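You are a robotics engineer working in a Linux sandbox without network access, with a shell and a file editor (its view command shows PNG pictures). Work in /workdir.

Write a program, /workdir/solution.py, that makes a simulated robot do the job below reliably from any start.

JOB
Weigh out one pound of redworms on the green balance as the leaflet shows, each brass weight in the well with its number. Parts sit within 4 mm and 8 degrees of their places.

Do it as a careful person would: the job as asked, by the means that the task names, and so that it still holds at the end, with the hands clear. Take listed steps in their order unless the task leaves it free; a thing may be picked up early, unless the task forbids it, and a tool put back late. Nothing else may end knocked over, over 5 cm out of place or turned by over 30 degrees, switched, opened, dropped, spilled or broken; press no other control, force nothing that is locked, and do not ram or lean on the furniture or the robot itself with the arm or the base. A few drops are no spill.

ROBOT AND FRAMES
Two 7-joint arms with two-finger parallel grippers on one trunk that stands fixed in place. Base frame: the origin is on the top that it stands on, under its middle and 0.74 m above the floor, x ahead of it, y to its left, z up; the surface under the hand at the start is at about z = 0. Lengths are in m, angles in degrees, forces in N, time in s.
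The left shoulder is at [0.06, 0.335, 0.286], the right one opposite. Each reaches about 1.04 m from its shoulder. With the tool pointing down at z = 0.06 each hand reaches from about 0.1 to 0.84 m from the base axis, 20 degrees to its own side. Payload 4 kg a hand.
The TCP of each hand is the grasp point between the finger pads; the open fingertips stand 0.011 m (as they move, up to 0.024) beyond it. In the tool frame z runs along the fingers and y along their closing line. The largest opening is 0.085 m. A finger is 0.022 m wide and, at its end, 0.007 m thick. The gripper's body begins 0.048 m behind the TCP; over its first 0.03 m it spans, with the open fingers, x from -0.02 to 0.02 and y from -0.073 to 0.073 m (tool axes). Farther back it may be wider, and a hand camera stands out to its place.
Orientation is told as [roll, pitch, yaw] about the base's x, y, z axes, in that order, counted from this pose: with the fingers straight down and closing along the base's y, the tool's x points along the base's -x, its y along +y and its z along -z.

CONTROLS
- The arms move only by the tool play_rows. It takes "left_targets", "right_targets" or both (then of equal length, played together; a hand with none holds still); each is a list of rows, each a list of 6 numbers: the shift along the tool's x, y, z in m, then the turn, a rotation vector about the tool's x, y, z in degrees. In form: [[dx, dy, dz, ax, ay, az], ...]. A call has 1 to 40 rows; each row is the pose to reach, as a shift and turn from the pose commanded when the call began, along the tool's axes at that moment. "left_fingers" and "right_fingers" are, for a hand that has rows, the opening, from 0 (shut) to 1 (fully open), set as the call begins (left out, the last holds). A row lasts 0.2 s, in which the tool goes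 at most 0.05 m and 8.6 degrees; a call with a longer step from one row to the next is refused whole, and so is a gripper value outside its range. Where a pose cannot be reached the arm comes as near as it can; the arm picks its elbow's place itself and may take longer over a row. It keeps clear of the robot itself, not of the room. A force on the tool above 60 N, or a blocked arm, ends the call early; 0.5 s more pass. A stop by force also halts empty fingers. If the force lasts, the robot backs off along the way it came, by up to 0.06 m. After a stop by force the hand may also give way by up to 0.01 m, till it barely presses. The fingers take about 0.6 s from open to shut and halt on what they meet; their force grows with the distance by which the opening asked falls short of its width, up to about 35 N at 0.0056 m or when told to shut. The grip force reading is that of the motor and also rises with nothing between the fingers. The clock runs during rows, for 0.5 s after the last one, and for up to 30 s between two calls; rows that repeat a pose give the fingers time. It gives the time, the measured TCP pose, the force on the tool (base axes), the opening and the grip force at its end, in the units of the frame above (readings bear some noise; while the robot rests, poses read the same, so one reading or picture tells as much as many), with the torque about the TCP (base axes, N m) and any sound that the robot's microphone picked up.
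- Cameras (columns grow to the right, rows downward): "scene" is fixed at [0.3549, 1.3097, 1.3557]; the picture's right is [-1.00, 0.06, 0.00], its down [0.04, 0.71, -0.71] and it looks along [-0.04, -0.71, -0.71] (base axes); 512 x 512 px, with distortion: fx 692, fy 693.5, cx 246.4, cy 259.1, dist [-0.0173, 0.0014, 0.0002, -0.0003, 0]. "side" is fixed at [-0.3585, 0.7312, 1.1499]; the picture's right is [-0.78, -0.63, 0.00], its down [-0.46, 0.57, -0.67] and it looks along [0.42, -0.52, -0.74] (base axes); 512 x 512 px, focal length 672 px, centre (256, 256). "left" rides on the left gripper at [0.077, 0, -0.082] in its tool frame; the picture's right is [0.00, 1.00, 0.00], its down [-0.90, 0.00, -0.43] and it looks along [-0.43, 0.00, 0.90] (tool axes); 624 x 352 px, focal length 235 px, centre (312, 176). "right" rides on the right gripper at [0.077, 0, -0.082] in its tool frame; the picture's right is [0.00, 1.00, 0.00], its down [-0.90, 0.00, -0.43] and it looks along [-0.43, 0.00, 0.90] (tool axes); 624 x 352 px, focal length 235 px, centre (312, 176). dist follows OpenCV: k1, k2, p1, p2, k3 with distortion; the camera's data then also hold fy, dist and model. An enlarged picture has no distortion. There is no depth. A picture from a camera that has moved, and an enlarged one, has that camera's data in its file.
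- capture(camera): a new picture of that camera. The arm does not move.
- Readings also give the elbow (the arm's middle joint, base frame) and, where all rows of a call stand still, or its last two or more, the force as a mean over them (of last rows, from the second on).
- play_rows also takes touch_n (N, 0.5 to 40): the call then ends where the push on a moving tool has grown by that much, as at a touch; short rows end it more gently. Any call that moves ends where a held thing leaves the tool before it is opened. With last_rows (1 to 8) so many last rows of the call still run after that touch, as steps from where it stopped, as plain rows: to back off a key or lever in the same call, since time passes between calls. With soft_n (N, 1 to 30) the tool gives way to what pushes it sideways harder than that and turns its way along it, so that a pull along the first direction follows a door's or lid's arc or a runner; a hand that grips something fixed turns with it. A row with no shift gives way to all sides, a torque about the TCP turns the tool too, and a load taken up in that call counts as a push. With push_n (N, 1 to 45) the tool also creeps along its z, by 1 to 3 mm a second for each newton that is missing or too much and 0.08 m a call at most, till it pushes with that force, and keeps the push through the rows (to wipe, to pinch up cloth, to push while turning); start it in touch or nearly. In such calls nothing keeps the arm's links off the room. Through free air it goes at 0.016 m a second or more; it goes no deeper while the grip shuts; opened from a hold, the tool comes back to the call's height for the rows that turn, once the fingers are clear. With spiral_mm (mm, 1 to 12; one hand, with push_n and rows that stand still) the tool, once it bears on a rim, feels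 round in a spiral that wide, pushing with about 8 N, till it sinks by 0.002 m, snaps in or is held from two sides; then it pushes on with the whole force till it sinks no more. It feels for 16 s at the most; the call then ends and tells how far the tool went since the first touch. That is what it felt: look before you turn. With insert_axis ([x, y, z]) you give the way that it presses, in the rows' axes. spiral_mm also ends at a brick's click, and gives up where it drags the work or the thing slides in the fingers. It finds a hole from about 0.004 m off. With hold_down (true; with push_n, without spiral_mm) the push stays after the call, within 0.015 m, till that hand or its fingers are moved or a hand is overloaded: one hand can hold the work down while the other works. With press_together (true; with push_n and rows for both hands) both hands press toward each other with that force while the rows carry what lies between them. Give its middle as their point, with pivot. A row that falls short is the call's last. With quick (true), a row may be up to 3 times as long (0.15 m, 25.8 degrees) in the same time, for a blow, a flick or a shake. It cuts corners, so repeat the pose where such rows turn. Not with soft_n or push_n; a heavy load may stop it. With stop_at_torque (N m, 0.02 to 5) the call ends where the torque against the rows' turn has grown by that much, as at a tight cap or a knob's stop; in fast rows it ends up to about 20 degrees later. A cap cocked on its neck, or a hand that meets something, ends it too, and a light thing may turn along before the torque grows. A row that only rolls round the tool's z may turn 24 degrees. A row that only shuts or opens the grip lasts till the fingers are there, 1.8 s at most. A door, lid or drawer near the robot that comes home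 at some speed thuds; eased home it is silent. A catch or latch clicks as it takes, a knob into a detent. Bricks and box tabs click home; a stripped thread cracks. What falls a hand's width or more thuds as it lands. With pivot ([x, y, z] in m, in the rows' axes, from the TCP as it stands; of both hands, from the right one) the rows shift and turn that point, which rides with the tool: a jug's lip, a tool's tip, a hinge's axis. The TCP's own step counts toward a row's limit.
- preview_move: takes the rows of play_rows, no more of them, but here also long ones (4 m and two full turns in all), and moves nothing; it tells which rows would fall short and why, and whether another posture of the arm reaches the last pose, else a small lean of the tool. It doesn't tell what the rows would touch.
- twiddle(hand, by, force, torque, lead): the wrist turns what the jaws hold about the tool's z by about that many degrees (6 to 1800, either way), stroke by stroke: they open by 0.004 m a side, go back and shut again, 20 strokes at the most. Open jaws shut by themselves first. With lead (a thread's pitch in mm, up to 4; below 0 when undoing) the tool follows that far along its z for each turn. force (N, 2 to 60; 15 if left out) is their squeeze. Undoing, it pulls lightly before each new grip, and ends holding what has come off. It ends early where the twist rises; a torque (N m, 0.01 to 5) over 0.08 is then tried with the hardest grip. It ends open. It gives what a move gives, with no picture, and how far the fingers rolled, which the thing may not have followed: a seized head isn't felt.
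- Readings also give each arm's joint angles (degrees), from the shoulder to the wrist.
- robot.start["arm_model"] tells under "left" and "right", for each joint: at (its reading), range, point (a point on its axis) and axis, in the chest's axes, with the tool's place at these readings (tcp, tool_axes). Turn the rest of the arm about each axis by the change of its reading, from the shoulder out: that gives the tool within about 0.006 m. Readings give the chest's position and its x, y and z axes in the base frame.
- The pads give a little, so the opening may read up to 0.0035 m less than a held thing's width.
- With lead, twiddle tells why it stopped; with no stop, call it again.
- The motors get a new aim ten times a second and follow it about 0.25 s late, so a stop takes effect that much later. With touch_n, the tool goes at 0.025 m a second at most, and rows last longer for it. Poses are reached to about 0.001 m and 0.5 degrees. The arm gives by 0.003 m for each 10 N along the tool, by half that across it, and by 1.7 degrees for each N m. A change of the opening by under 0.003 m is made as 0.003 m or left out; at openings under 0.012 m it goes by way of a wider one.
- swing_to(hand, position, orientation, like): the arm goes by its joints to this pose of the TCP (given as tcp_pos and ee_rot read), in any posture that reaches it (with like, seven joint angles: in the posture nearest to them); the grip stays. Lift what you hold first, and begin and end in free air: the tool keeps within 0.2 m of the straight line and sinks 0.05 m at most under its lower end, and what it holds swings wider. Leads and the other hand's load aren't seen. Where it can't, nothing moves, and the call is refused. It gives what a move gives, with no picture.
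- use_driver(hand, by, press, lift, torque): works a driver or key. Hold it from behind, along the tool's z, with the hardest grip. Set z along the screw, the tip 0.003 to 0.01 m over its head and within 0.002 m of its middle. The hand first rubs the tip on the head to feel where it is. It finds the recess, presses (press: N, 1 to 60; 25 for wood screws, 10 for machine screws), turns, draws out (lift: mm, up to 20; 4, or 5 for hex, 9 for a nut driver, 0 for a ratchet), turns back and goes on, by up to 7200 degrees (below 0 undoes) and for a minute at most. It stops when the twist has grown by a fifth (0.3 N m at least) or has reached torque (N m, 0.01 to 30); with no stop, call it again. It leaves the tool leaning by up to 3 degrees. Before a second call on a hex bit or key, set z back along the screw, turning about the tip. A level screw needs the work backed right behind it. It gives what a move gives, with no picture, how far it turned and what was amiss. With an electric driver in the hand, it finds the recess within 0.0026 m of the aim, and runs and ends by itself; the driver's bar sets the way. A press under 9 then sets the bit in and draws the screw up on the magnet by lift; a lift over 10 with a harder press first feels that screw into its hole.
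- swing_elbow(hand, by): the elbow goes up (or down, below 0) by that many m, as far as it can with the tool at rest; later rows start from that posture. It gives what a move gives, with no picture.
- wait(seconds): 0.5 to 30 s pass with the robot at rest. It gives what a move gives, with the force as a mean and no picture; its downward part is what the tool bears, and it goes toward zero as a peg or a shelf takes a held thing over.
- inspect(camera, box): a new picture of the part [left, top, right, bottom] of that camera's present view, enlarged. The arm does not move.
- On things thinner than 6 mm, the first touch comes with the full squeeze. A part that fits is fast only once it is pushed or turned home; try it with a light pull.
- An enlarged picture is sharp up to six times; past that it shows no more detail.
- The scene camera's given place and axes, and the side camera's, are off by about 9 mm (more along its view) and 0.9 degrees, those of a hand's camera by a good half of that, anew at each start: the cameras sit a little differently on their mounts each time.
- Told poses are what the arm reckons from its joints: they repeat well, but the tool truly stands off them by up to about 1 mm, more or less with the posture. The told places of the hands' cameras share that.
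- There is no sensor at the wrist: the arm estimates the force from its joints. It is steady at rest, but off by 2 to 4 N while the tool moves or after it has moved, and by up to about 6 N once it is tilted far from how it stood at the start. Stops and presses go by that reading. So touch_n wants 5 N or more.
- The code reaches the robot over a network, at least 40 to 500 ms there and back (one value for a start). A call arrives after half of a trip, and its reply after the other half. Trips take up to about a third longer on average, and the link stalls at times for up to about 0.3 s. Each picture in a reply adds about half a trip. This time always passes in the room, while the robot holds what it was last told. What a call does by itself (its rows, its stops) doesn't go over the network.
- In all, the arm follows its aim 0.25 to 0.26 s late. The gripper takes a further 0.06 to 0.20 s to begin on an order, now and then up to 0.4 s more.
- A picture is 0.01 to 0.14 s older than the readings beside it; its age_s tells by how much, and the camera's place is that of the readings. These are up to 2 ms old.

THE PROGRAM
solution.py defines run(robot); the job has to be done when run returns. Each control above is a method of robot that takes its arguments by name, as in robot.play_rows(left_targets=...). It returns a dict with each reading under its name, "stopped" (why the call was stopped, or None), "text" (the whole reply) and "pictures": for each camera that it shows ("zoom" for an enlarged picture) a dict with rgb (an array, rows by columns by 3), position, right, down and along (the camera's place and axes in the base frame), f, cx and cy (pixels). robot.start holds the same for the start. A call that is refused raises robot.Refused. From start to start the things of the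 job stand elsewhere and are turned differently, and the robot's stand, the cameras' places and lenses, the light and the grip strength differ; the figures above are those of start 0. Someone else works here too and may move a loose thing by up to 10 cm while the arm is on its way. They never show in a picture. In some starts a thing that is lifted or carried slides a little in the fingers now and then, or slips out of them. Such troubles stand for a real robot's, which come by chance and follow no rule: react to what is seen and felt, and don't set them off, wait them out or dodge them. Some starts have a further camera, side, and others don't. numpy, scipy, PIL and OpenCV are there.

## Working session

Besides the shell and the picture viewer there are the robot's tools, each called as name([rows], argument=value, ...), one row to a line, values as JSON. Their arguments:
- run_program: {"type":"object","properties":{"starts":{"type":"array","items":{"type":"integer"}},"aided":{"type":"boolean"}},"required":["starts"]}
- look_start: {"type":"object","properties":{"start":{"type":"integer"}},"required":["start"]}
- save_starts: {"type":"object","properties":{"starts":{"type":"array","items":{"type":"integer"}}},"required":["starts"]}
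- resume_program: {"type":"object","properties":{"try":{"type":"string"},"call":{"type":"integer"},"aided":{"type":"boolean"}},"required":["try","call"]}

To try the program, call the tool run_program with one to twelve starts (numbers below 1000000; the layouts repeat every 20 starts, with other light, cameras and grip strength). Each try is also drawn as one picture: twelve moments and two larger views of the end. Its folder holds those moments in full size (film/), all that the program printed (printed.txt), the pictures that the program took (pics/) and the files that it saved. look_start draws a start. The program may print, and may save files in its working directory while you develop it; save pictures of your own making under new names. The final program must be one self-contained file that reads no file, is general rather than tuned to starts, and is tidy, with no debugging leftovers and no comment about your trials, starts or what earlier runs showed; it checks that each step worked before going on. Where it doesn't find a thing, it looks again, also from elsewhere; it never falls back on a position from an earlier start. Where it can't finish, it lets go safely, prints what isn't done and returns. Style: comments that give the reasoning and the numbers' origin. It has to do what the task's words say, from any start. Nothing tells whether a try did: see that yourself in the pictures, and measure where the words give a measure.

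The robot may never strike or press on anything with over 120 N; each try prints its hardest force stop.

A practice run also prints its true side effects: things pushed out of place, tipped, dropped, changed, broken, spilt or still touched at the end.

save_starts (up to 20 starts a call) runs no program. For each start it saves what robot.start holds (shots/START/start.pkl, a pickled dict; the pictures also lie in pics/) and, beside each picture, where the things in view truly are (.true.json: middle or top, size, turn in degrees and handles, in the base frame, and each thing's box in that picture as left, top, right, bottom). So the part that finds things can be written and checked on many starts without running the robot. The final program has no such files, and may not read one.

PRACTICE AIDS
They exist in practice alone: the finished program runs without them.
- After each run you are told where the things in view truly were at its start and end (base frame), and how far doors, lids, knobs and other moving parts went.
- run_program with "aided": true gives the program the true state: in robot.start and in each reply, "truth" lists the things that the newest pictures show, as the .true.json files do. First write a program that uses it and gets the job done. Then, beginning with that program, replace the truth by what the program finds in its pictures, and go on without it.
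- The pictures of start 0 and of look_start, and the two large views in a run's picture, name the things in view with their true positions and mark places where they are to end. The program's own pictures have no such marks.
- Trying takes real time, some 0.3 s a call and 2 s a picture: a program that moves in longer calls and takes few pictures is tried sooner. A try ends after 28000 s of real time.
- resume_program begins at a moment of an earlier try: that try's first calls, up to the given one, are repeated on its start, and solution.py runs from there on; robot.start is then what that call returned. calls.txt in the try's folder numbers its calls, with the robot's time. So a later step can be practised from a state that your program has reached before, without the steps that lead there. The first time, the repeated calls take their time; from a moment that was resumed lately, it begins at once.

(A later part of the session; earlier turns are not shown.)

```bash
cd /workdir; cat src/70_scene.py
```

```text
# ----------------------------------------------------------------------------
# What is on the bench
# ----------------------------------------------------------------------------
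# Where a shape belongs: on which other, and where in that one's frame.
Place = namedtuple("Place", "shape carrier x y")
# The leaflet's steps 2 to 5; in step 1 the balance only stands there.
STEPS = [[Place(PLATE, BALANCE, -Balance.ARM, 0)],
         [Place(HOLDER, BALANCE, Balance.ARM, 0)],
         [Place(shape, PLATE, x, y) for shape, (x, y, _) in zip((EIGHT, FOUR, TWO, TWO), PLATE.wells)],
         [Place(CUP, HOLDER, x, y) for x, y, _ in HOLDER.wells]]
PLACES = [place for step in STEPS for place in step]
WANTED = {BALANCE: 1, HOLDER: 1, PLATE: 1, CUP: 4, EIGHT: 1, FOUR: 1, TWO: 2}


class Scene:
    """The things that have been found, and the looking that keeps them up to date."""

    def __init__(self, robot):
        chains = {hand: Chain(robot.start, hand) for hand in HANDS}
        self.room = Room([chain.shoulder for chain in chains.values()])
        self.arms = left, right = [Arm(robot, hand, chains[hand], self.room) for hand in HANDS]
        left.other, right.other = right, left
        self.things, self.floor = self.room.things, []

    # -- what is known --------------------------------------------------------
    def all(self, shape):
        return [thing for thing in self.things if thing.shape.name == shape.name]

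    def missing(self):
        return [shape for shape, count in WANTED.items() if len(self.all(shape)) < count]

    def seat(self, place):
        """The pose in which a thing sits in its place. The pans stay level however the beam tips."""
        carrier, = self.all(place.carrier)
        seat = carrier.pose @ carrier.shape.seat(place.x, place.y)
        return seat @ aligned(Z, seat[2, :3])

    def sits(self, thing, place):
        """Within the job's 4 mm and 8 degrees. A pan may have moved up or down since it was seen."""
        if thing.shape is not place.shape or not self.all(place.carrier):
            return False
        off = inv(self.seat(place)) @ thing.pose
        turn = min(abs((heading(off) - t + 180) % 360 - 180) for t in thing.shape.turns)
        if thing.shape.round:
            return np.hypot(*off[:2, 3]) < 0.0035 and abs(off[2, 3]) < 0.0035 and tilt(off) < 5
        # On the pan's rim a tray would stand 8 mm high, or lean by 4 degrees.
        return np.hypot(*off[:2, 3]) < 0.0035 and thing.pose[2, 3] < Balance.RIM - 0.003 and tilt(off) < 2 and turn < 4

    def occupant(self, place):
        return next((thing for thing in self.things if self.sits(thing, place)), None)

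    def loose(self, shape):
        return [thing for thing in self.all(shape) if not any(self.sits(thing, place) for place in PLACES)]

    def riders(self, carrier):
        """What sits on the carrier, and on that."""
        first = [thing for thing in self.things for place in PLACES
                 if place.carrier.name == carrier.shape.name and self.sits(thing, place)]
        return first + [rider for thing in first for rider in self.riders(thing)]

    def forget(self, thing):
        if thing in self.things:
            for gone in [thing] + self.riders(thing):
                self.things.remove(gone)

    def settle(self, thing):
        """A thing within a few millimetres of the bench or a board rests on it."""
        if thing.shape.round and tilt(thing.pose) < 3:
            thing.pose = thing.pose @ aligned(Z, thing.pose[2, :3])
        under = [solid for board in self.all(BOARD) for solid in board.solids]
        gap = min([thing.shell[:, 2].min()] + [distance(solid, thing.shell).min() for solid in under])
        if abs(gap) < 0.004:
            thing.pose = rigid(-gap * Z) @ thing.pose

    # -- taking pictures ------------------------------------------------------
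    def nearest_arms(self, thing):
        return sorted(self.arms, key=lambda arm: np.linalg.norm(arm.chain.shoulder - thing.middle))

    def survey(self, turn):
        views = []
        for arm in self.arms:
            arm.other.park()
            for pose in survey_poses(np.sign(arm.chain.shoulder[1]), turn):
                if arm.visit([pose]):
                    views.append(arm.look())
        return views

    def close_views(self, thing, slants, spare, earlier=(), arms=None, farther=0.0):
        """Enlarged pictures of a thing from different sides, one for each slant, as far as they can be had."""
        views = []
        for arm in arms or self.nearest_arms(thing):
            for slant in slants[len(views):]:
                arm.other.park()
                for q in viewpoints(arm, thing, slant, [view.pose for view in [*earlier, *views]], farther):
                    with suppress(NoWay):
                        arm.go(q)
                        views.append(arm.look(thing, spare))
                        break
        return views

    def refit(self, thing, views, doubts):
        """Brings a thing's pose up to date. Returns the share of its edges found; 0 if it is not there."""
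        blockers, riders, shape = self.room.blockers([thing]), self.riders(thing), thing.shape
        if isinstance(shape, Balance):
            shape = best_fit([Thing(s, thing.pose) for s in (BALANCE, *TIPPED)], views, doubts, 0.003, blockers)[1].shape
        share, best = refined(Thing(shape, thing.pose), views, doubts, blockers)
        if share >= FOUND:
            for rider in riders:
                rider.pose = best.pose @ inv(thing.pose) @ rider.pose
            thing.shape, thing.pose = best.shape, best.pose
        return share if share >= FOUND else 0

    # -- finding things -------------------------------------------------------
    def first_look(self):
        """Finds the room's bounds and the things in it, and learns how the cameras sit."""
        views = []
        for turn in range(3):
            views += self.survey(turn)
            for arm in self.arms:
                arm.camera.balance_white([view for view in views if view.camera is arm.camera])
            # The leaflet stands at the back of the bench and faces the robot.
            score, pose = max((search_face(LEAFLET, views, rigid(x * X), (0, 0), (-0.3, 0.4), [0])
                               for x in np.arange(0.54, 0.8, 0.012)), key=itemgetter(0))
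            leaflet = Thing(LEAFLET, pose)
            self.things[:] = [leaflet]
            balance = self.rough(BALANCE, views) if score > 0.14 else None
            if balance:
                break
        else:
            raise Setback("the leaflet and the balance were not found")
        self.room.set_bounds(leaflet)
        self.floor = [Thing(FLOOR, leaflet.pose)]
        self.things.append(balance)
        for _ in range(2):
            score, pose = search_face(BOARD, views, np.eye(4), (0.2, 0.55), self.room.span, range(-30, 31, 2), self.things)
            if score > 0.17:
                self.things.append(Thing(BOARD, pose))
        calibrate(self.things[1:], views, 0.012)
        self.room.travel = 0.078
        close = [view for arm in self.arms[::-1] for view in self.close_views(balance, (35, 35, 15), 0.015, arms=[arm])]
        calibrate(self.things[1:], views + close, 0.005)
        self.things.remove(balance)
        self.accept(*identify_flat(balance, close, []))
        for shape in (HOLDER, PLATE):
            close += self.find_flat(shape, views)
        calibrate(self.things[1:], views + close, 0.003)
        for thing in self.all(HOLDER) + self.all(PLATE):
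            self.settle(thing)
        self.find_missing(views)

    def accept(self, share, thing):
        if share >= FOUND:
            self.settle(thing)
            self.things.append(thing)
        return share >= FOUND

    def rough(self, shape, views):
        """Where the pictures suggest that the balance or a tray is, if anywhere."""
        if shape is BALANCE:
            heights, turns, xs = [0], range(0, 360, 4), (0.1, 0.6)
        else:  # on a board or the bench, or already in a pan
            heights, turns, xs = [0.007, Balance.FLOOR], range(0, 90, 5), (0.03, 0.68)
        known = [thing for thing in self.things if thing.shape is LEAFLET or isinstance(thing.shape, Tray)]
        score, pose = max((search_face(shape, views, rigid(z * Z), xs, self.room.span, turns,
                                       known + (self.all(BALANCE) if z < 0.05 else [])) for z in heights),
                          key=itemgetter(0))
        return Thing(shape, pose) if score > 0.18 else None

    def find_flat(self, shape, views):
        """Looks closely at the likeliest place of the balance or a tray. Returns the pictures that show it."""
        guess = self.rough(shape, views)
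        close = self.close_views(guess, (35, 30), 0.025) if guess else []
        return close if close and self.accept(*identify_flat(guess, close, self.room.blockers())) else []

    def find_round(self, colour, views):
        """Looks closely at patches of the colour that nothing known explains, until no such thing is missing."""
        shapes, barren = [shape for shape in WANTED if shape.colour == colour], []

        def allowed(points):
            good = (np.abs(points[:, 1] - np.mean(self.room.span)) < 0.7) & (points[:, 0] < self.room.x_max)
            for point in barren:
                good &= np.linalg.norm(points[:, :2] - point[:2], axis=1) > 0.025
            return good

        for _ in range(8):
            if not set(shapes) & set(self.missing()):
                return
            known = self.things + self.floor
            score, point = likeliest_spot(colour, views, known, allowed)
            if score < 0.12:
                return
            # The patch gives the thing's middle to about 2 cm. A doubtful fit earns one more picture.
            guess, close = Thing(shapes[0], rigid(point - shapes[0].middle)), []
            share, span = 0, 0.01 + 0.45 * guess.shape.radius
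            for slants in ((35, 35), (25,)):
                close += self.close_views(guess, slants, span + 0.008, close) if share < 0.65 else []
                if share < 0.65 and len(close) > 1:
                    share, thing = identify_round(shapes, close, point, known, span)
            if share >= FOUND and len(self.all(thing.shape)) == WANTED[thing.shape]:
                for moved in self.loose(thing.shape):  # one too many: an earlier one must have been moved
                    self.forget(moved)
            if share < FOUND or not self.accept(share, thing):
                barren.append(point)

    def find_missing(self, views):
        for shape in (BALANCE, HOLDER, PLATE):
            if shape in self.missing():
                self.find_flat(shape, views)
        for colour in ("red", "brass"):
            self.find_round(colour, views)

    def search(self, last_seen):
        """Looks for what is missing: round where it was last seen, then all over the bench, from two sets of poses."""
        for thing in last_seen:
            if self.missing():
                below = Thing(thing.shape, rigid(thing.middle * [1, 1, 0]))
                self.find_missing(self.close_views(below, (30, 30, 15), 1.0, farther=0.08))
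        for turn in range(2):
            if self.missing():
                self.find_missing(self.survey(turn))
```

```bash
cd /workdir; cat src/75_plan.py
```

```text
# ----------------------------------------------------------------------------
# Choosing how to take a thing and how to set it down
# ----------------------------------------------------------------------------
BACK = 0.07    # the hand comes and goes this far along its own z
RISE = 0.015   # a thing first goes straight up by this much: past a well's rim or a board's edge
HOVER = 0.08   # and comes straight down from this high: above the cups that are already there
TIGHT = 0.001  # the least clearance that is planned with
STEEPEST = 76  # degrees from the vertical; beyond that the wrist comes down on the bench
SPARE = (0.014, 0.007)  # how much wider than the thing the fingers open: at ease, or in a tight spot

# pose: the tool's, in the thing's frame. width: that of the thing between the pads.
Hold = namedtuple("Hold", "cost pose width")
# goal: the thing's pose when set down. q: the posture above it. final: that is its place, not a stop on the way.
Stow = namedtuple("Stow", "cost goal q final")
Plan = namedtuple("Plan", "cost arm thing place hold opening q stow")


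def crowding(gap):
    """A cost for little clearance. From 8 mm on there is none."""
    return np.where(gap < TIGHT, np.inf, 2 * (1 - np.minimum(gap, 0.008) / 0.008) ** 2)


def lean_of(poses):
    """Degrees by which the fingers point away from straight down."""
    return np.degrees(np.arccos(np.clip(-poses[..., 2, 2], -1, 1)))


def pinches(shape, low, high, width, lean):
    """Pad positions on one round stretch at one lean: (cost, reach past the axis, depth below the top, pose).

    The pads touch the stretch along a line; the longer that is, the less the thing can swivel.
    """
    tip, axis = fingertip(width), np.linspace(low, high, 60)[:, None] * Z
    # The axis crosses the pad's middle line at this height on the thing, this far behind the tips.
    for height, behind in product(np.arange(low - 0.006, high, 0.0015),
                                  np.r_[-3:7, 8, 11, 15, 20] / 1000 if lean else (0,)):
        pose = rigid(height * Z) @ spin(Y, lean) @ FINGERS_DOWN @ rigid((behind - tip) * Z)
        x, _, z = carry(inv(pose), axis).T
        length = (high - low) * np.mean((abs(x) < PAD_HALF - 0.0015) & (z < tip - 0.002) & (z > tip - 0.034))
        corners = carry(pose, [(-PAD_HALF, 0, tip), (PAD_HALF, 0, tip)])
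        past, deep = (-np.sign(lean) * corners[:, 0]).max(), shape.shell[:, 2].max() - corners[:, 2].min()
        cost = 1.5 * max(0, 1 - length / min(high - low, 0.024)) + 0.25 * (lean / 45) ** 2 + 10 * deep
        if length >= 0.004:
            # While the tips stay well short of the thing's far side, their reach is no matter.
            yield cost, max(past, width / 2 - 0.006), deep, pose


@lru_cache(maxsize=None)
def holds(shape):
    """Ways to pinch a shape across its axis, up to a spin about that axis."""
    found = []
    for (low, high, width), lean in product(shape.grips, range(-135, 136, 15) if shape.round else range(-30, 31, 15)):
        balls, kept = hand_balls(round(width + 0.006, 3)), []
        for cost, past, deep, pose in sorted(pinches(shape, low, high, width, lean), key=lambda row: row[0]):
            # A worse hold is worth having only if it takes up clearly less room than the better ones.
            if any(c <= cost and p < past + 0.0009 and d < deep + 0.003 for c, p, d in kept):
                continue
            # The fingers must pass the rest of the thing, if possible even when they go 2 or 4 mm too deep.
            centres = spread(np.array([shifted(pose, back) for back in (-0.004, -0.002, 0, 0.01, 0.02, 0.04)]), balls)
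            gaps = np.min([distance(solid, centres) - balls[:, 3] for solid in shape.solids], (0, 2))
            if gaps[2:].min() > 0.0015:
                cost += 0.4 * np.sum(gaps[:2] <= 0.0015)
                if not any(c <= cost and p < past + 0.0009 and d < deep + 0.003 for c, p, d in kept):
                    kept.append((cost, past, deep))
                    found.append(Hold(cost, pose, width))
    return found


def stances(arm, poses, sweeps, away, skip):
    """For each tool pose, a cost and the posture from which the arm comes to it.

    sweeps: (opening, back, up) for each stage at which the hand must be clear. away: (back, up)
    of the poses that the arm must reach as well; the posture is that of the first of them.
    """
    gap, costs, postures = np.full(len(poses), AMPLE), np.full(len(poses), np.inf), np.zeros((len(poses), 7))
    for width, back, up in sweeps:
        live = np.flatnonzero(gap >= TIGHT)
        if len(live):
            gap[live] = np.minimum(gap[live], arm.hand_gap(shifted(poses[live], back, up), hand_balls(round(width, 3)), skip))
    live = np.flatnonzero(gap >= TIGHT)
    q, index = arm.chain.solve(poses[live]) if len(live) else (None, live)
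    if len(index):
        index = live[index]
        cost = crowding(gap[index]) + 0.5 * (lean_of(poses[index]) / 45) ** 2
        room = np.full(len(q), AMPLE)
        for back, up in [(0, 0), *away[::-1]]:
            ready, reached = arm.chain.follow(q, shifted(poses[index], back, up))
            cost[~reached | (arm.chain.slack(ready) < 2)] = np.inf
            room = np.minimum(room, arm.arm_gap(ready, hand_balls(0.04)))
        # The links, and the hand where a swing leaves it, want more room than the fingers do.
        room = np.minimum(room, arm.hand_gap(shifted(poses[index], back, up), hand_balls(0.04), skip))
        cost += crowding((room - 0.005) / 2) + 0.5 * (arm.effort(q) + arm.effort(ready, q))
        for i in np.argsort(-cost):
            costs[index[i]], postures[index[i]] = cost[i], ready[i]
    return costs, postures


def load_gap(room, thing, poses, skip):
    """The clearance of a thing at each of the poses from all but the things to skip and the bench."""
    points = spread(poses, np.c_[thing.shape.shell])
    return room.gap(points, np.zeros(points.shape[1]), [thing, *skip], floor=-1)


def free_spots(scene, arm, thing):
    """Flat, open places within the arm's easy reach, on a board or on the bare bench."""
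    points = np.array([(x, y, 0) for x in np.arange(0.2, 0.56, 0.02) for y in np.arange(*scene.room.span, 0.02)])
    reach = np.linalg.norm((points - arm.chain.shoulder)[:, :2], axis=1)
    good = (reach > 0.27) & (reach < 0.6)
    for board in scene.all(BOARD):
        outside = (np.abs(carry(inv(board.pose), points)[:, :2]) - Board.HALF).max(1)
        good &= np.abs(outside) > thing.shape.radius + 0.01
        points[outside < 0, 2] = Board.THICK
    shells = [other.shell for other in scene.things if other is not thing and other.shape is not BOARD]
    clear = np.min([np.linalg.norm(points[:, None, :2] - shell[:, :2], axis=2).min(1) for shell in shells], 0)
    walls = np.min([points[:, 1] - scene.room.y_min, scene.room.y_max - points[:, 1], scene.room.x_max - points[:, 0]], 0)
    merit = (np.minimum(clear - thing.shape.radius, 0.08) + 0.3 * np.minimum(walls, 0.3) - 0.3 * np.abs(reach - 0.42)
             - 0.03 * np.linalg.norm(points - thing.middle, axis=1))
    merit[~good | (clear < thing.shape.radius + 0.015)] = -np.inf
    spots = []
    while len(spots) < 3 and np.isfinite(merit.max()):
        spots.append(points[merit.argmax()])
        merit[np.linalg.norm(points - spots[-1], axis=1) < 0.08] = -np.inf
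    return spots


def destinations(scene, arm, thing, place):
    """(costs, poses, final): the thing's place; else upright at a free spot; else there as it lies."""
    found = []
    if place:
        seat = scene.seat(place)
        way = np.array([shifted(seat, 0, up) for up in np.linspace(0.01, HOVER, 5)])
        if load_gap(scene.room, thing, way, scene.all(place.carrier)).min() > 0:
            found.append((np.zeros(1), np.array([seat @ spin(Z, turn) for turn in thing.shape.turns]), True))
    stops = np.array([rigid(spot) @ spin(Z, turn) for spot in free_spots(scene, arm, thing) for turn in range(0, 360, 30)])
    if len(stops):
        found.append((np.full(1, 1.6), stops, False))
    if len(stops) and tilt(thing.pose) > 45:
        lying = rigid(-thing.middle) @ thing.pose
        lying = rigid(-carry(lying, thing.shape.shell)[:, 2].min() * Z) @ lying
        # It must then lie so that the hand can come at it from its top end, 55 degrees off the vertical.
        top = np.degrees(np.arctan2(lying[1, 2], lying[0, 2]))
        again = stops @ rigid(0.03 * Z) @ spin(Z, top) @ spin(Y, 55) @ FINGERS_DOWN
        costs, _ = stances(arm, again, [(FULL_OPENING, BACK, 0), (0.05, 0, 0)], [(BACK, 0)], [thing])
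        found.append((5 + np.minimum(costs, 4), stops @ lying, False))
    return found


def best_stow(arm, thing, hold, ends, worst=np.inf):
    """The best way to set down a thing that is held like this, if one costs less than worst."""
    best = None
    sweeps = [(hold.width, 0, up) for up in (0, 0.012, 0.025, 0.045, HOVER)]
    sweeps += [(hold.width + SPARE[1], back, 0) for back in (0, 0.02, 0.04, BACK)]
    for extra, goals, final in ends:
        if extra.min() < worst and lean_of(goals @ hold.pose).min() < STEEPEST:
            costs, postures = stances(arm, goals @ hold.pose, sweeps, [(0, HOVER), (BACK, 0)], [thing])
            # A leaning hand sees and feels less well; a close fit is better made after a new grip.
            costs += extra + final * (lean_of(hold.pose) / 45) ** 2
            i = costs.argmin()
            if costs[i] < worst:
                worst, best = costs[i], Stow(costs[i], goals[i], postures[i], final)
    return best


def plan_move(scene, arm, thing, place):
    """The best way for this arm to bring the thing to its place or nearer to that, or None."""
    if thing.shape.round and tilt(thing.pose) > 3:  # so that one of the spins closes the fingers level
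        thing.pose = thing.pose @ spin(Z, np.degrees(np.arctan2(thing.pose[2, 1], thing.pose[2, 0])))
    table, spins = holds(thing.shape), np.array([spin(Z, turn) for turn in range(0, 360, 15)])
    poses = np.array([thing.pose @ spins @ hold.pose for hold in table])
    ends, best = destinations(scene, arm, thing, place), None
    touching = min(0.001, load_gap(scene.room, thing, thing.pose[None], scene.all(BOARD))[0]) - 0.001
    least = np.array([hold.cost for hold in table]) + 0.5 * (lean_of(poses).min(1) / 45) ** 2
    for row in np.argsort(least):
        hold, worst = table[row], best.cost if best else np.inf
        if least[row] + 0.7 > worst:  # what the postures cost at the very least, as a rule
            break
        grasps = poses[row][lean_of(poses[row]) < STEEPEST]
        if not len(grasps):
            continue
        lifted = np.min([load_gap(scene.room, thing, shifted(grasps, back, RISE) @ np.linalg.inv(grasps) @ thing.pose,
                                  scene.all(BOARD)) for back in (0, 0.02, 0.04, BACK)], 0)
        grasps, stows = grasps[lifted >= touching], {}
        for extra, spare in zip((0, 0.8), SPARE):
            sweeps = [(hold.width, 0, 0), *((hold.width + spare, back, 0) for back in (0, 0.01, 0.022, 0.04)),
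                      (FULL_OPENING, BACK, 0), (hold.width, 0, RISE), (hold.width, 0.035, RISE)]
            costs, postures = stances(arm, grasps, sweeps, [(BACK, 0), (BACK, RISE)], [thing])
            costs += hold.cost + extra
            # A round thing may be set down with any spin, so how it was taken up does not matter to that.
            for i in np.argsort(costs)[:1 if thing.shape.round else None]:
                if costs[i] >= worst:
                    break
                taken = hold._replace(pose=inv(thing.pose) @ grasps[i])
                stow = best_stow(arm, thing, taken, ends, worst - costs[i])
                if stow:
                    worst = costs[i] + stow.cost
                    best = Plan(worst, arm, thing, place, taken, hold.width + spare, postures[i], stow)
            if len(grasps) == 0 or costs.min() < hold.cost + 1.3:
                break
    return best


def choose(scene, places):
    """The plan to carry out next. Wells nearest the dial go first, while there is room round them."""
    dial = carry(scene.all(BALANCE)[0].pose, 0.012 * Y)
    places = sorted((place for place in places if scene.all(place.carrier)),
                    key=lambda place: np.linalg.norm((scene.seat(place)[:3, 3] - dial)[:2]))
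    jobs = [(thing, place) for shape in dict.fromkeys(place.shape for place in places)
            for place in [next(place for place in places if place.shape is shape)] for thing in scene.loose(shape)]
    # What lies on the balance is in the way, so it goes first; what stands near an arm's foot goes last.
    jobs.sort(key=lambda job: -min(np.linalg.norm((job[0].middle - arm.chain.shoulder)[:2]) for arm in scene.arms)
              - (job[0].middle[2] > 0.08))
    best = None
    for rank in (0, 1):
        for thing, place in jobs:
            arm = scene.nearest_arms(thing)[rank]
            arm.other.park()
            plan = plan_move(scene, arm, thing, place)
            if plan and (not best or plan.cost + 1.5 * rank < best.cost):
                best = plan._replace(cost=plan.cost + 1.5 * rank)
            if best and best.cost < 3:
                return best
        if best and best.cost < 8:
            return best
    return best
```

```bash
cd /workdir; cat src/80_handle.py src/90_job.py; cat dev/wrap.py; cat build.sh
```

```text
# ----------------------------------------------------------------------------
# Taking and setting down
# ----------------------------------------------------------------------------
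TOUCH = 7  # newtons; the estimate is off by up to 4 while the tool moves
FIRM = 10  # the same, plus the 4.5 N with which the loaded beam pushes back


def gauge(scene, arm):
    """Measures how the held thing sits in the fingers, which may have pushed it or let it slide."""
    thing = arm.held
    # The pads centre it and line it up: it can only have slid in their plane or swivelled about the closing line.
    doubts = doubt((0.002, 0.0007), 0.002, (1, 4), 2, inv(arm.grip))
    view = arm.look(thing, 0.015)
    thing.pose = view.tool @ arm.grip
    share = scene.refit(thing, [view], doubts)
    if share < 0.65:
        wide, blockers = arm.look(thing, 0.03), scene.room.blockers([thing])
        guesses = [Thing(thing.shape, wide.tool @ rigid((x, 0, z)) @ spin(Y, turn) @ arm.grip)
                   for x, z, turn in product((-0.005, 0, 0.005), (0, 0.006, 0.012, 0.018), (-30, -15, 0, 15, 30))]
        better, slid = refined(best_fit(guesses, [wide], 1.5 * doubts, 0.003, blockers)[1], [wide], doubts, blockers)
        if better > max(FOUND, share + 0.08):
            thing.pose, view = slid.pose, wide
        elif not share:
            raise Setback(f"the {thing.shape.name} is not as expected in the fingers", thing)
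    arm.grip = inv(view.tool) @ thing.pose


def locate(scene, arm, thing, doubts):
    """Measures a thing anew from where the hand is; each posture has its own small error."""
    if not scene.refit(thing, [arm.look(thing, 0.015)], doubts):
        raise Setback(f"the {thing.shape.name} is no longer where it was", thing)


def take(scene, plan):
    arm, thing, hold = plan.arm, plan.thing, plan.hold
    name, before = thing.shape.name, thing.middle
    arm.go(plan.q, shifted(thing.pose @ hold.pose, BACK))
    locate(scene, arm, thing, doubt(0.003, 0.001, 1.5, 2))
    if np.linalg.norm(thing.middle - before) > 0.004:  # more than the plan's clearances allow for
        raise Setback(f"the {name} has shifted")
    grasp = thing.pose @ hold.pose @ arm.lag
    arm.set_fingers(plan.opening)
    if not arm.move([shifted(grasp, BACK - 0.01), grasp], touch_n=TOUCH):
        raise Setback(f"the hand was stopped short of the {name}", thing)
    arm.set_fingers(0)
    if not -0.007 < arm.width - hold.width < 0.003:  # the pads give by up to 3.5 mm
        arm.set_fingers(plan.opening)
        raise Setback(f"the fingers did not close on the {name} as they should", thing)
    arm.held, arm.grip = thing, inv(hold.pose)
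    if not arm.move([shifted(grasp, 0, RISE), shifted(grasp, BACK, RISE)], step=0.008):
        raise Setback(f"the {name} could not be lifted", thing)


def lower(scene, arm, place, goal):
    """Brings the held thing down into its place. The play is 1.5 mm, so it is measured on the way."""
    thing, carrier = arm.held, scene.all(place.carrier)[0]
    turn = spin(Z, heading(inv(scene.seat(place)) @ goal))
    lowest = Balance.LOWEST + (Tray.FLOOR if thing.shape.round else 0)

    def aim(height, aside=(0, 0)):
        return rigid((*aside, height)) @ scene.seat(place) @ turn @ inv(arm.grip) @ arm.lag

    if thing.shape.round:
        locate(scene, arm, carrier, doubt(0.002, 0.004, 0.3, 1.5))
    # The rim stands 8 mm above the seat. After a miss, the next tries feel round about.
    for aside in 0.0015 * np.array([(0, 0), (0, 0), (1, 0), (-0.5, 0.87), (-0.5, -0.87)]):
        if not arm.move([aim(0.014)], touch_n=TOUCH):
            raise Setback(f"something is in the way of the {thing.shape.name}", carrier)
        gauge(scene, arm)
        if thing.shape.round:
            scene.refit(carrier, [arm.look(carrier, 0.005)], doubt(0.0007, 0.001, 0.2, 0.4))
        # A raised pan gives way, so only near its stop does the height tell the seat from the rim.
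        sink = max(0.0005, scene.seat(place)[2, 3] - lowest - 0.001)
        arm.move([aim(0.012, aside), aim(-sink, aside)], step=0.003, touch_n=FIRM)
        if thing.pose[2, 3] < lowest + 0.0045:
            if sink > 0.002:
                arm.move([aim(0, aside)], step=0.002)  # lets the pan come back gently
            return
        arm.move([shifted(arm.pose, 0, 0.014)], step=0.004)
    raise Setback(f"the {thing.shape.name} would not go into its place", carrier)


def release(arm, width):
    arm.held = None
    arm.set_fingers(max(width, arm.width) + SPARE[1])
    arm.move([shifted(arm.pose, BACK)], step=0.008)
    arm.open()


def put(scene, arm, width, place):
    """Sets the held thing down: in its place if there is a way, else at a free spot. Tells which."""
    thing = arm.held
    for _ in range(3):
        grip = arm.grip
        stow = best_stow(arm, thing, Hold(0, inv(grip), width), destinations(scene, arm, thing, place))
        if not stow:
            raise Setback(f"there is nowhere to set the {thing.shape.name} down", thing)
        arm.go(stow.q, shifted(stow.goal @ inv(grip), 0, HOVER))
        gauge(scene, arm)
        slid = twist(inv(grip) @ arm.grip)
        if np.linalg.norm(slid[:3]) < 0.003 and np.linalg.norm(slid[3:]) < np.radians(6):
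            break
    if stow.final:
        lower(scene, arm, place, stow.goal)
    else:
        down = stow.goal @ inv(arm.grip) @ arm.lag
        arm.move([shifted(down, 0, HOVER - 0.01), shifted(down, 0, -0.002)], touch_n=TOUCH)
    release(arm, width)
    return stow.final


def verify(scene, thing, place, views):
    """Makes sure that a thing sits in its place. A bad result is checked from two more sides."""
    for again in (False, True):
        if thing.shape.round:
            thing.pose, doubts = scene.seat(place), doubt(0.0015, 0.002, 3, 0)
        else:
            doubts = doubt(0.0015, 0.004, 1, 1.5)
        views = scene.close_views(thing, (35, 35), 0.015, views) if again else views
        found = views and scene.refit(thing, views, doubts)
        if found and scene.sits(thing, place):
            thing.pose = thing.pose @ aligned(Z, thing.pose[2, :3])  # what sits in its place stands level
            return
    raise Setback(f"the {thing.shape.name} does not sit right", *([] if found else [thing]))


def carry_out(scene, plan):
    arm, thing, place = plan.arm, plan.thing, plan.place
    carrier = scene.all(place.carrier)[0]
    arm.other.park()
    if plan.stow.final and place.carrier is BALANCE:
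        # A tray hides its pan. So the pan is measured first, from the posture that will bring the tray.
        arm.go(plan.stow.q)
        locate(scene, arm, carrier, doubt(0.002, 0.001, 0, 1))
        if scene.occupant(place):
            return
    take(scene, plan)
    gauge(scene, arm)
    if not put(scene, arm, plan.hold.width, place):
        locate(scene, arm, thing, doubt(0.002, 0.002, 3, 2))
        scene.settle(thing)
        return
    if thing.shape.round:  # the pan may have moved when the fingers let go
        scene.refit(carrier, [arm.look(carrier, 0.01)], doubt(0.001, 0.004, 0.3, 1))
    verify(scene, thing, place, [arm.look(thing, 0.015)])


def let_go(scene, arm):
    """After a setback: sets down whatever is held, by feel, and takes the hand out into free air."""
    thing = arm.held
    if thing:
        arm.move([shifted(arm.pose, 0, max(0.015, HOVER + 0.03 - thing.shell[:, 2].min()))], step=0.008)
        stow = best_stow(arm, thing, Hold(0, inv(arm.grip), arm.width), destinations(scene, arm, thing, None))
        with suppress(NoWay):
            if stow:
                arm.go(stow.q, shifted(stow.goal @ inv(arm.grip), 0, HOVER))
        arm.move([shifted(arm.pose, 0, -thing.shell[:, 2].min() - 0.01)], touch_n=TOUCH)
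        release(arm, arm.width)
    arm.escape(Arm.TRANSIT)
    arm.open()
    return [thing] if thing else []


# ----------------------------------------------------------------------------
# The job
# ----------------------------------------------------------------------------
def recover(scene, setback):
    """Frees the hands, drops what is in doubt from the record, and finds it again."""
    print(f"Setback: {setback}.")
    doubted = list(setback.doubted)
    for arm in scene.arms:
        try:
            doubted += let_go(scene, arm)
        except Setback as another:
            doubted += another.doubted
            if not arm.held:
                arm.open()
    for thing in doubted:
        scene.forget(thing)
    return list(dict.fromkeys(doubted))


def check(scene):
    """Looks at each tray from two sides and measures all that should sit on it."""
    for place in STEPS[0] + STEPS[1]:
        tray = scene.occupant(place)
        views = scene.close_views(tray, (30, 30), 0.04)
        verify(scene, tray, place, views)
        for well in PLACES:
            if well.carrier is tray.shape and scene.occupant(well):
                verify(scene, scene.occupant(well), well, views)


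def work(scene):
    """Fills the places step by step. Returns when all are filled and have been checked."""
    last_seen, searched = [], False
    for _ in range(30):  # ten parts, and twice as many moves for stops on the way and setbacks
        try:
            if scene.missing() and not searched:
                scene.search(last_seen)
                searched = True
            steps = [[place for place in step if not scene.occupant(place)] for step in STEPS]
            places = next(filter(None, steps), None)
            if not places:
                check(scene)
                if all(map(scene.occupant, PLACES)):
                    return
                continue
            plan = choose(scene, places) if scene.all(BALANCE) else None
            if not plan:
                return
            carry_out(scene, plan)
        except Setback as setback:
            last_seen, searched = recover(scene, setback), False


def run(robot):
    scene = Scene(robot)
    try:
        scene.first_look()
        work(scene)
    except Setback as setback:
        recover(scene, setback)
    for arm in scene.arms:
        try:
            arm.park()
        except Setback as setback:
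            print(f"Setback: {setback}.")
    undone = [place.shape.name for place in PLACES if not scene.occupant(place)]
    print("Not in place: " + ", ".join(undone) + "." if undone else "One pound of redworms is weighed out.")


# ---- dev wrapper (not part of the final program) ----
import pickle, time, traceback
_S = dict(n=0, t=0.0, truth=[], out=None, views=[])
def _say(*a):
    print(f"[{_S['n']:3d} {_S['t']:6.1f}s]", *a, file=_S['out'], flush=True)
def _mm(v): return '(' + ','.join(f'{1e3*x:.1f}' for x in v) + ')'
_KEY = {'8 oz ': 'eight', '4 oz ': 'four ', '2 oz ': 'two o', 'cup o': 'redwo', 'black': 'black', 'white': 'white', 'green': 'green'}
def _true(thing):
    k = _KEY.get(thing.shape.name[:5])
    c = [t for t in _S['truth'] if k and t['name'].startswith(k)]
    if not c: return ''
    t = min(c, key=lambda t: np.linalg.norm(np.array(t['centre']) - thing.middle))
    return f" | err{_mm(thing.middle - t['centre'])} true tilt {t.get('tilt')} yaw {t.get('yaw')}"
def _desc(t): return f"{t.shape.name[:9]} at{_mm(t.middle)} tilt {tilt(t.pose):.1f} yaw {heading(t.pose):.1f}"
class _Rec:
    def __init__(s, robot, save=True):
        s._r, s.start, s.Refused = robot, robot.start, robot.Refused
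        s.f = open('rec.pkl', 'wb') if save else None
        s.dump(dict(robot.start))
    def dump(s, x):
        if s.f: pickle.dump(x, s.f); s.f.flush()
    def __getattr__(s, name):
        def call(**kw):
            _S['n'] += 1
            try: r = getattr(s._r, name)(**kw)
            except s._r.Refused as e:
                s.dump((name, kw, str(e))); _say('REFUSED', name, str(e)[:200]); raise
            s.dump((name, kw, dict(r)))
            _S['t'] = r.get('time', _S['t'])
            if r.get('truth') and r.get('pictures'): _S['truth'] = r['truth']
            if r.get('stopped'): _say('STOPPED', name, r['stopped'])
            if name == 'play_rows':
                h = 'left' if 'left_targets' in kw else 'right'
                _say('   rows', h, len(kw[h + '_targets']), {k: (round(v, 3) if isinstance(v, float) else v) for k, v in kw.items() if 'targets' not in k}, 'tcp', _mm(r[h + '_tcp_pos']), 'F', r[h + '_contact_force'], 'w', r[h + '_width'], 'g', r[h + '_grasp_force'])
            return r
        return call
def _wrap(owner, name, after=None, before=None):
    g = globals(); f = g[name] if owner is None else getattr(owner, name)
    def w(*a, **k):
        pre = before(*a, **k) if before else None
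        t0 = time.process_time(); r = f(*a, **k); _S['cpu'] = time.process_time() - t0
        if after: after(r, pre, *a, **k)
        return r
    if owner is None: g[name] = w
    else: setattr(owner, name, w)
def _a(r, pre, *a, **k): _S['share'] = r[0]; _S['best'] = r[1]
_wrap(None, 'refined', _a)
def _a(r, pre, scene, thing, views, doubts):
    d = twist(inv(pre) @ _S['best'].pose)
    _say(f"refit {'ok ' if r else 'BAD'} {_S['share']:.2f} {_desc(thing)} moved{_mm(_S['best'].middle - carry(pre, thing.shape.middle))} {np.degrees(np.linalg.norm(d[3:])):.1f}deg views {[v.n for v in views]}" + _true(thing))
    _S['views'].append((_S['n'], views, Thing(_S['best'].shape, _S['best'].pose), Thing(thing.shape, pre)))
_wrap(Scene, 'refit', _a, lambda scene, thing, *a: thing.pose)
def _a(r, pre, arm, *a, **k): r.n, r.width, r.hand = _S['n'], arm.width, arm.name
_wrap(Arm, 'look', _a)
def _a(r, pre, shapes, views, *a, **k):
    _say(f"identify {r[0]:.2f} {_desc(r[1])} views {[v.n for v in views]}" + _true(r[1])); _S['views'].append((_S['n'], views, Thing(r[1].shape, r[1].pose), None))
_wrap(None, 'identify_round', _a); _wrap(None, 'identify_flat', _a)
def _plan(p): return p and f"{p.arm.name} {_desc(p.thing)} cost {p.cost:.2f} hold lean {lean_of(p.hold.pose):.0f} z {p.hold.pose[2,3]*1e3:.0f} w {p.hold.width*1e3:.0f} open {p.opening*1e3:.0f} final {p.stow.final} goal{_mm(p.stow.goal[:3,3])}"
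def _state(sc): return dict(n=_S['n'], things=[(t.shape.name, getattr(t.shape, 'lean', 0), t.pose) for t in sc.things], arms=[(a.q, a.pose, a.width, a.camera.error, a.camera.cast) for a in sc.arms])
_wrap(None, 'choose', lambda r, pre, *a: _say(f"PLAN ({_S['cpu']:.0f}s)", _plan(r)), lambda sc, *a: _S.setdefault('states', []).append(_state(sc)))
_wrap(None, 'recover', None, lambda scene, s: _say('SETBACK', s, [t.shape.name for t in s.doubted], '@', [f.name for f in traceback.extract_tb(s.__traceback__) if f.name != 'w'][1:]))
_wrap(Scene, 'first_look', lambda r, pre, s: _say('FIRST LOOK missing', [m.name for m in s.missing()], 'cal', [_mm(a.camera.error[:3, 3]) for a in s.arms]), lambda s: _S.update(scene=s))
_wrap(None, 'gauge', lambda r, pre, scene, arm: _say('gauge slid', _mm(carry(arm.grip, arm.held.shape.middle) - carry(pre, arm.held.shape.middle)), np.degrees(twist(arm.grip @ inv(pre))[3:]).round(1), 'lag', _mm(arm.lag[:3, 3])), lambda scene, arm: arm.grip)
def _dump(path):
    fits = [(n, [dict(n=v.n, pose=v.pose, width=v.width, hand=v.hand) for v in views], best.shape.name, best.pose, pre and pre.pose) for n, views, best, pre in _S['views']]
    pickle.dump(dict(fits=fits, states=_S.get('states'), cams={a.name: (a.camera.error, a.camera.cast) for a in _S['scene'].arms}), open(path, 'wb'))
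_run = run
def run(robot, save=True, out='diag.txt'):
    _S['out'] = open(out, 'w'); t0 = time.process_time()
    try: _run(_Rec(robot, save))
    except Exception:
        _say(traceback.format_exc()); print(traceback.format_exc()[-400:])
        if not save: raise
    if save: _dump('fits.pkl')
    print(f"calls {_S['n']} time {_S['t']:.0f} cpu {time.process_time()-t0:.0f}")
#!/bin/bash
# build.sh [extra dev files]: concatenates src into solution.py
cd /workdir; cat src/[0-9]*.py "$@" > solution.py
```

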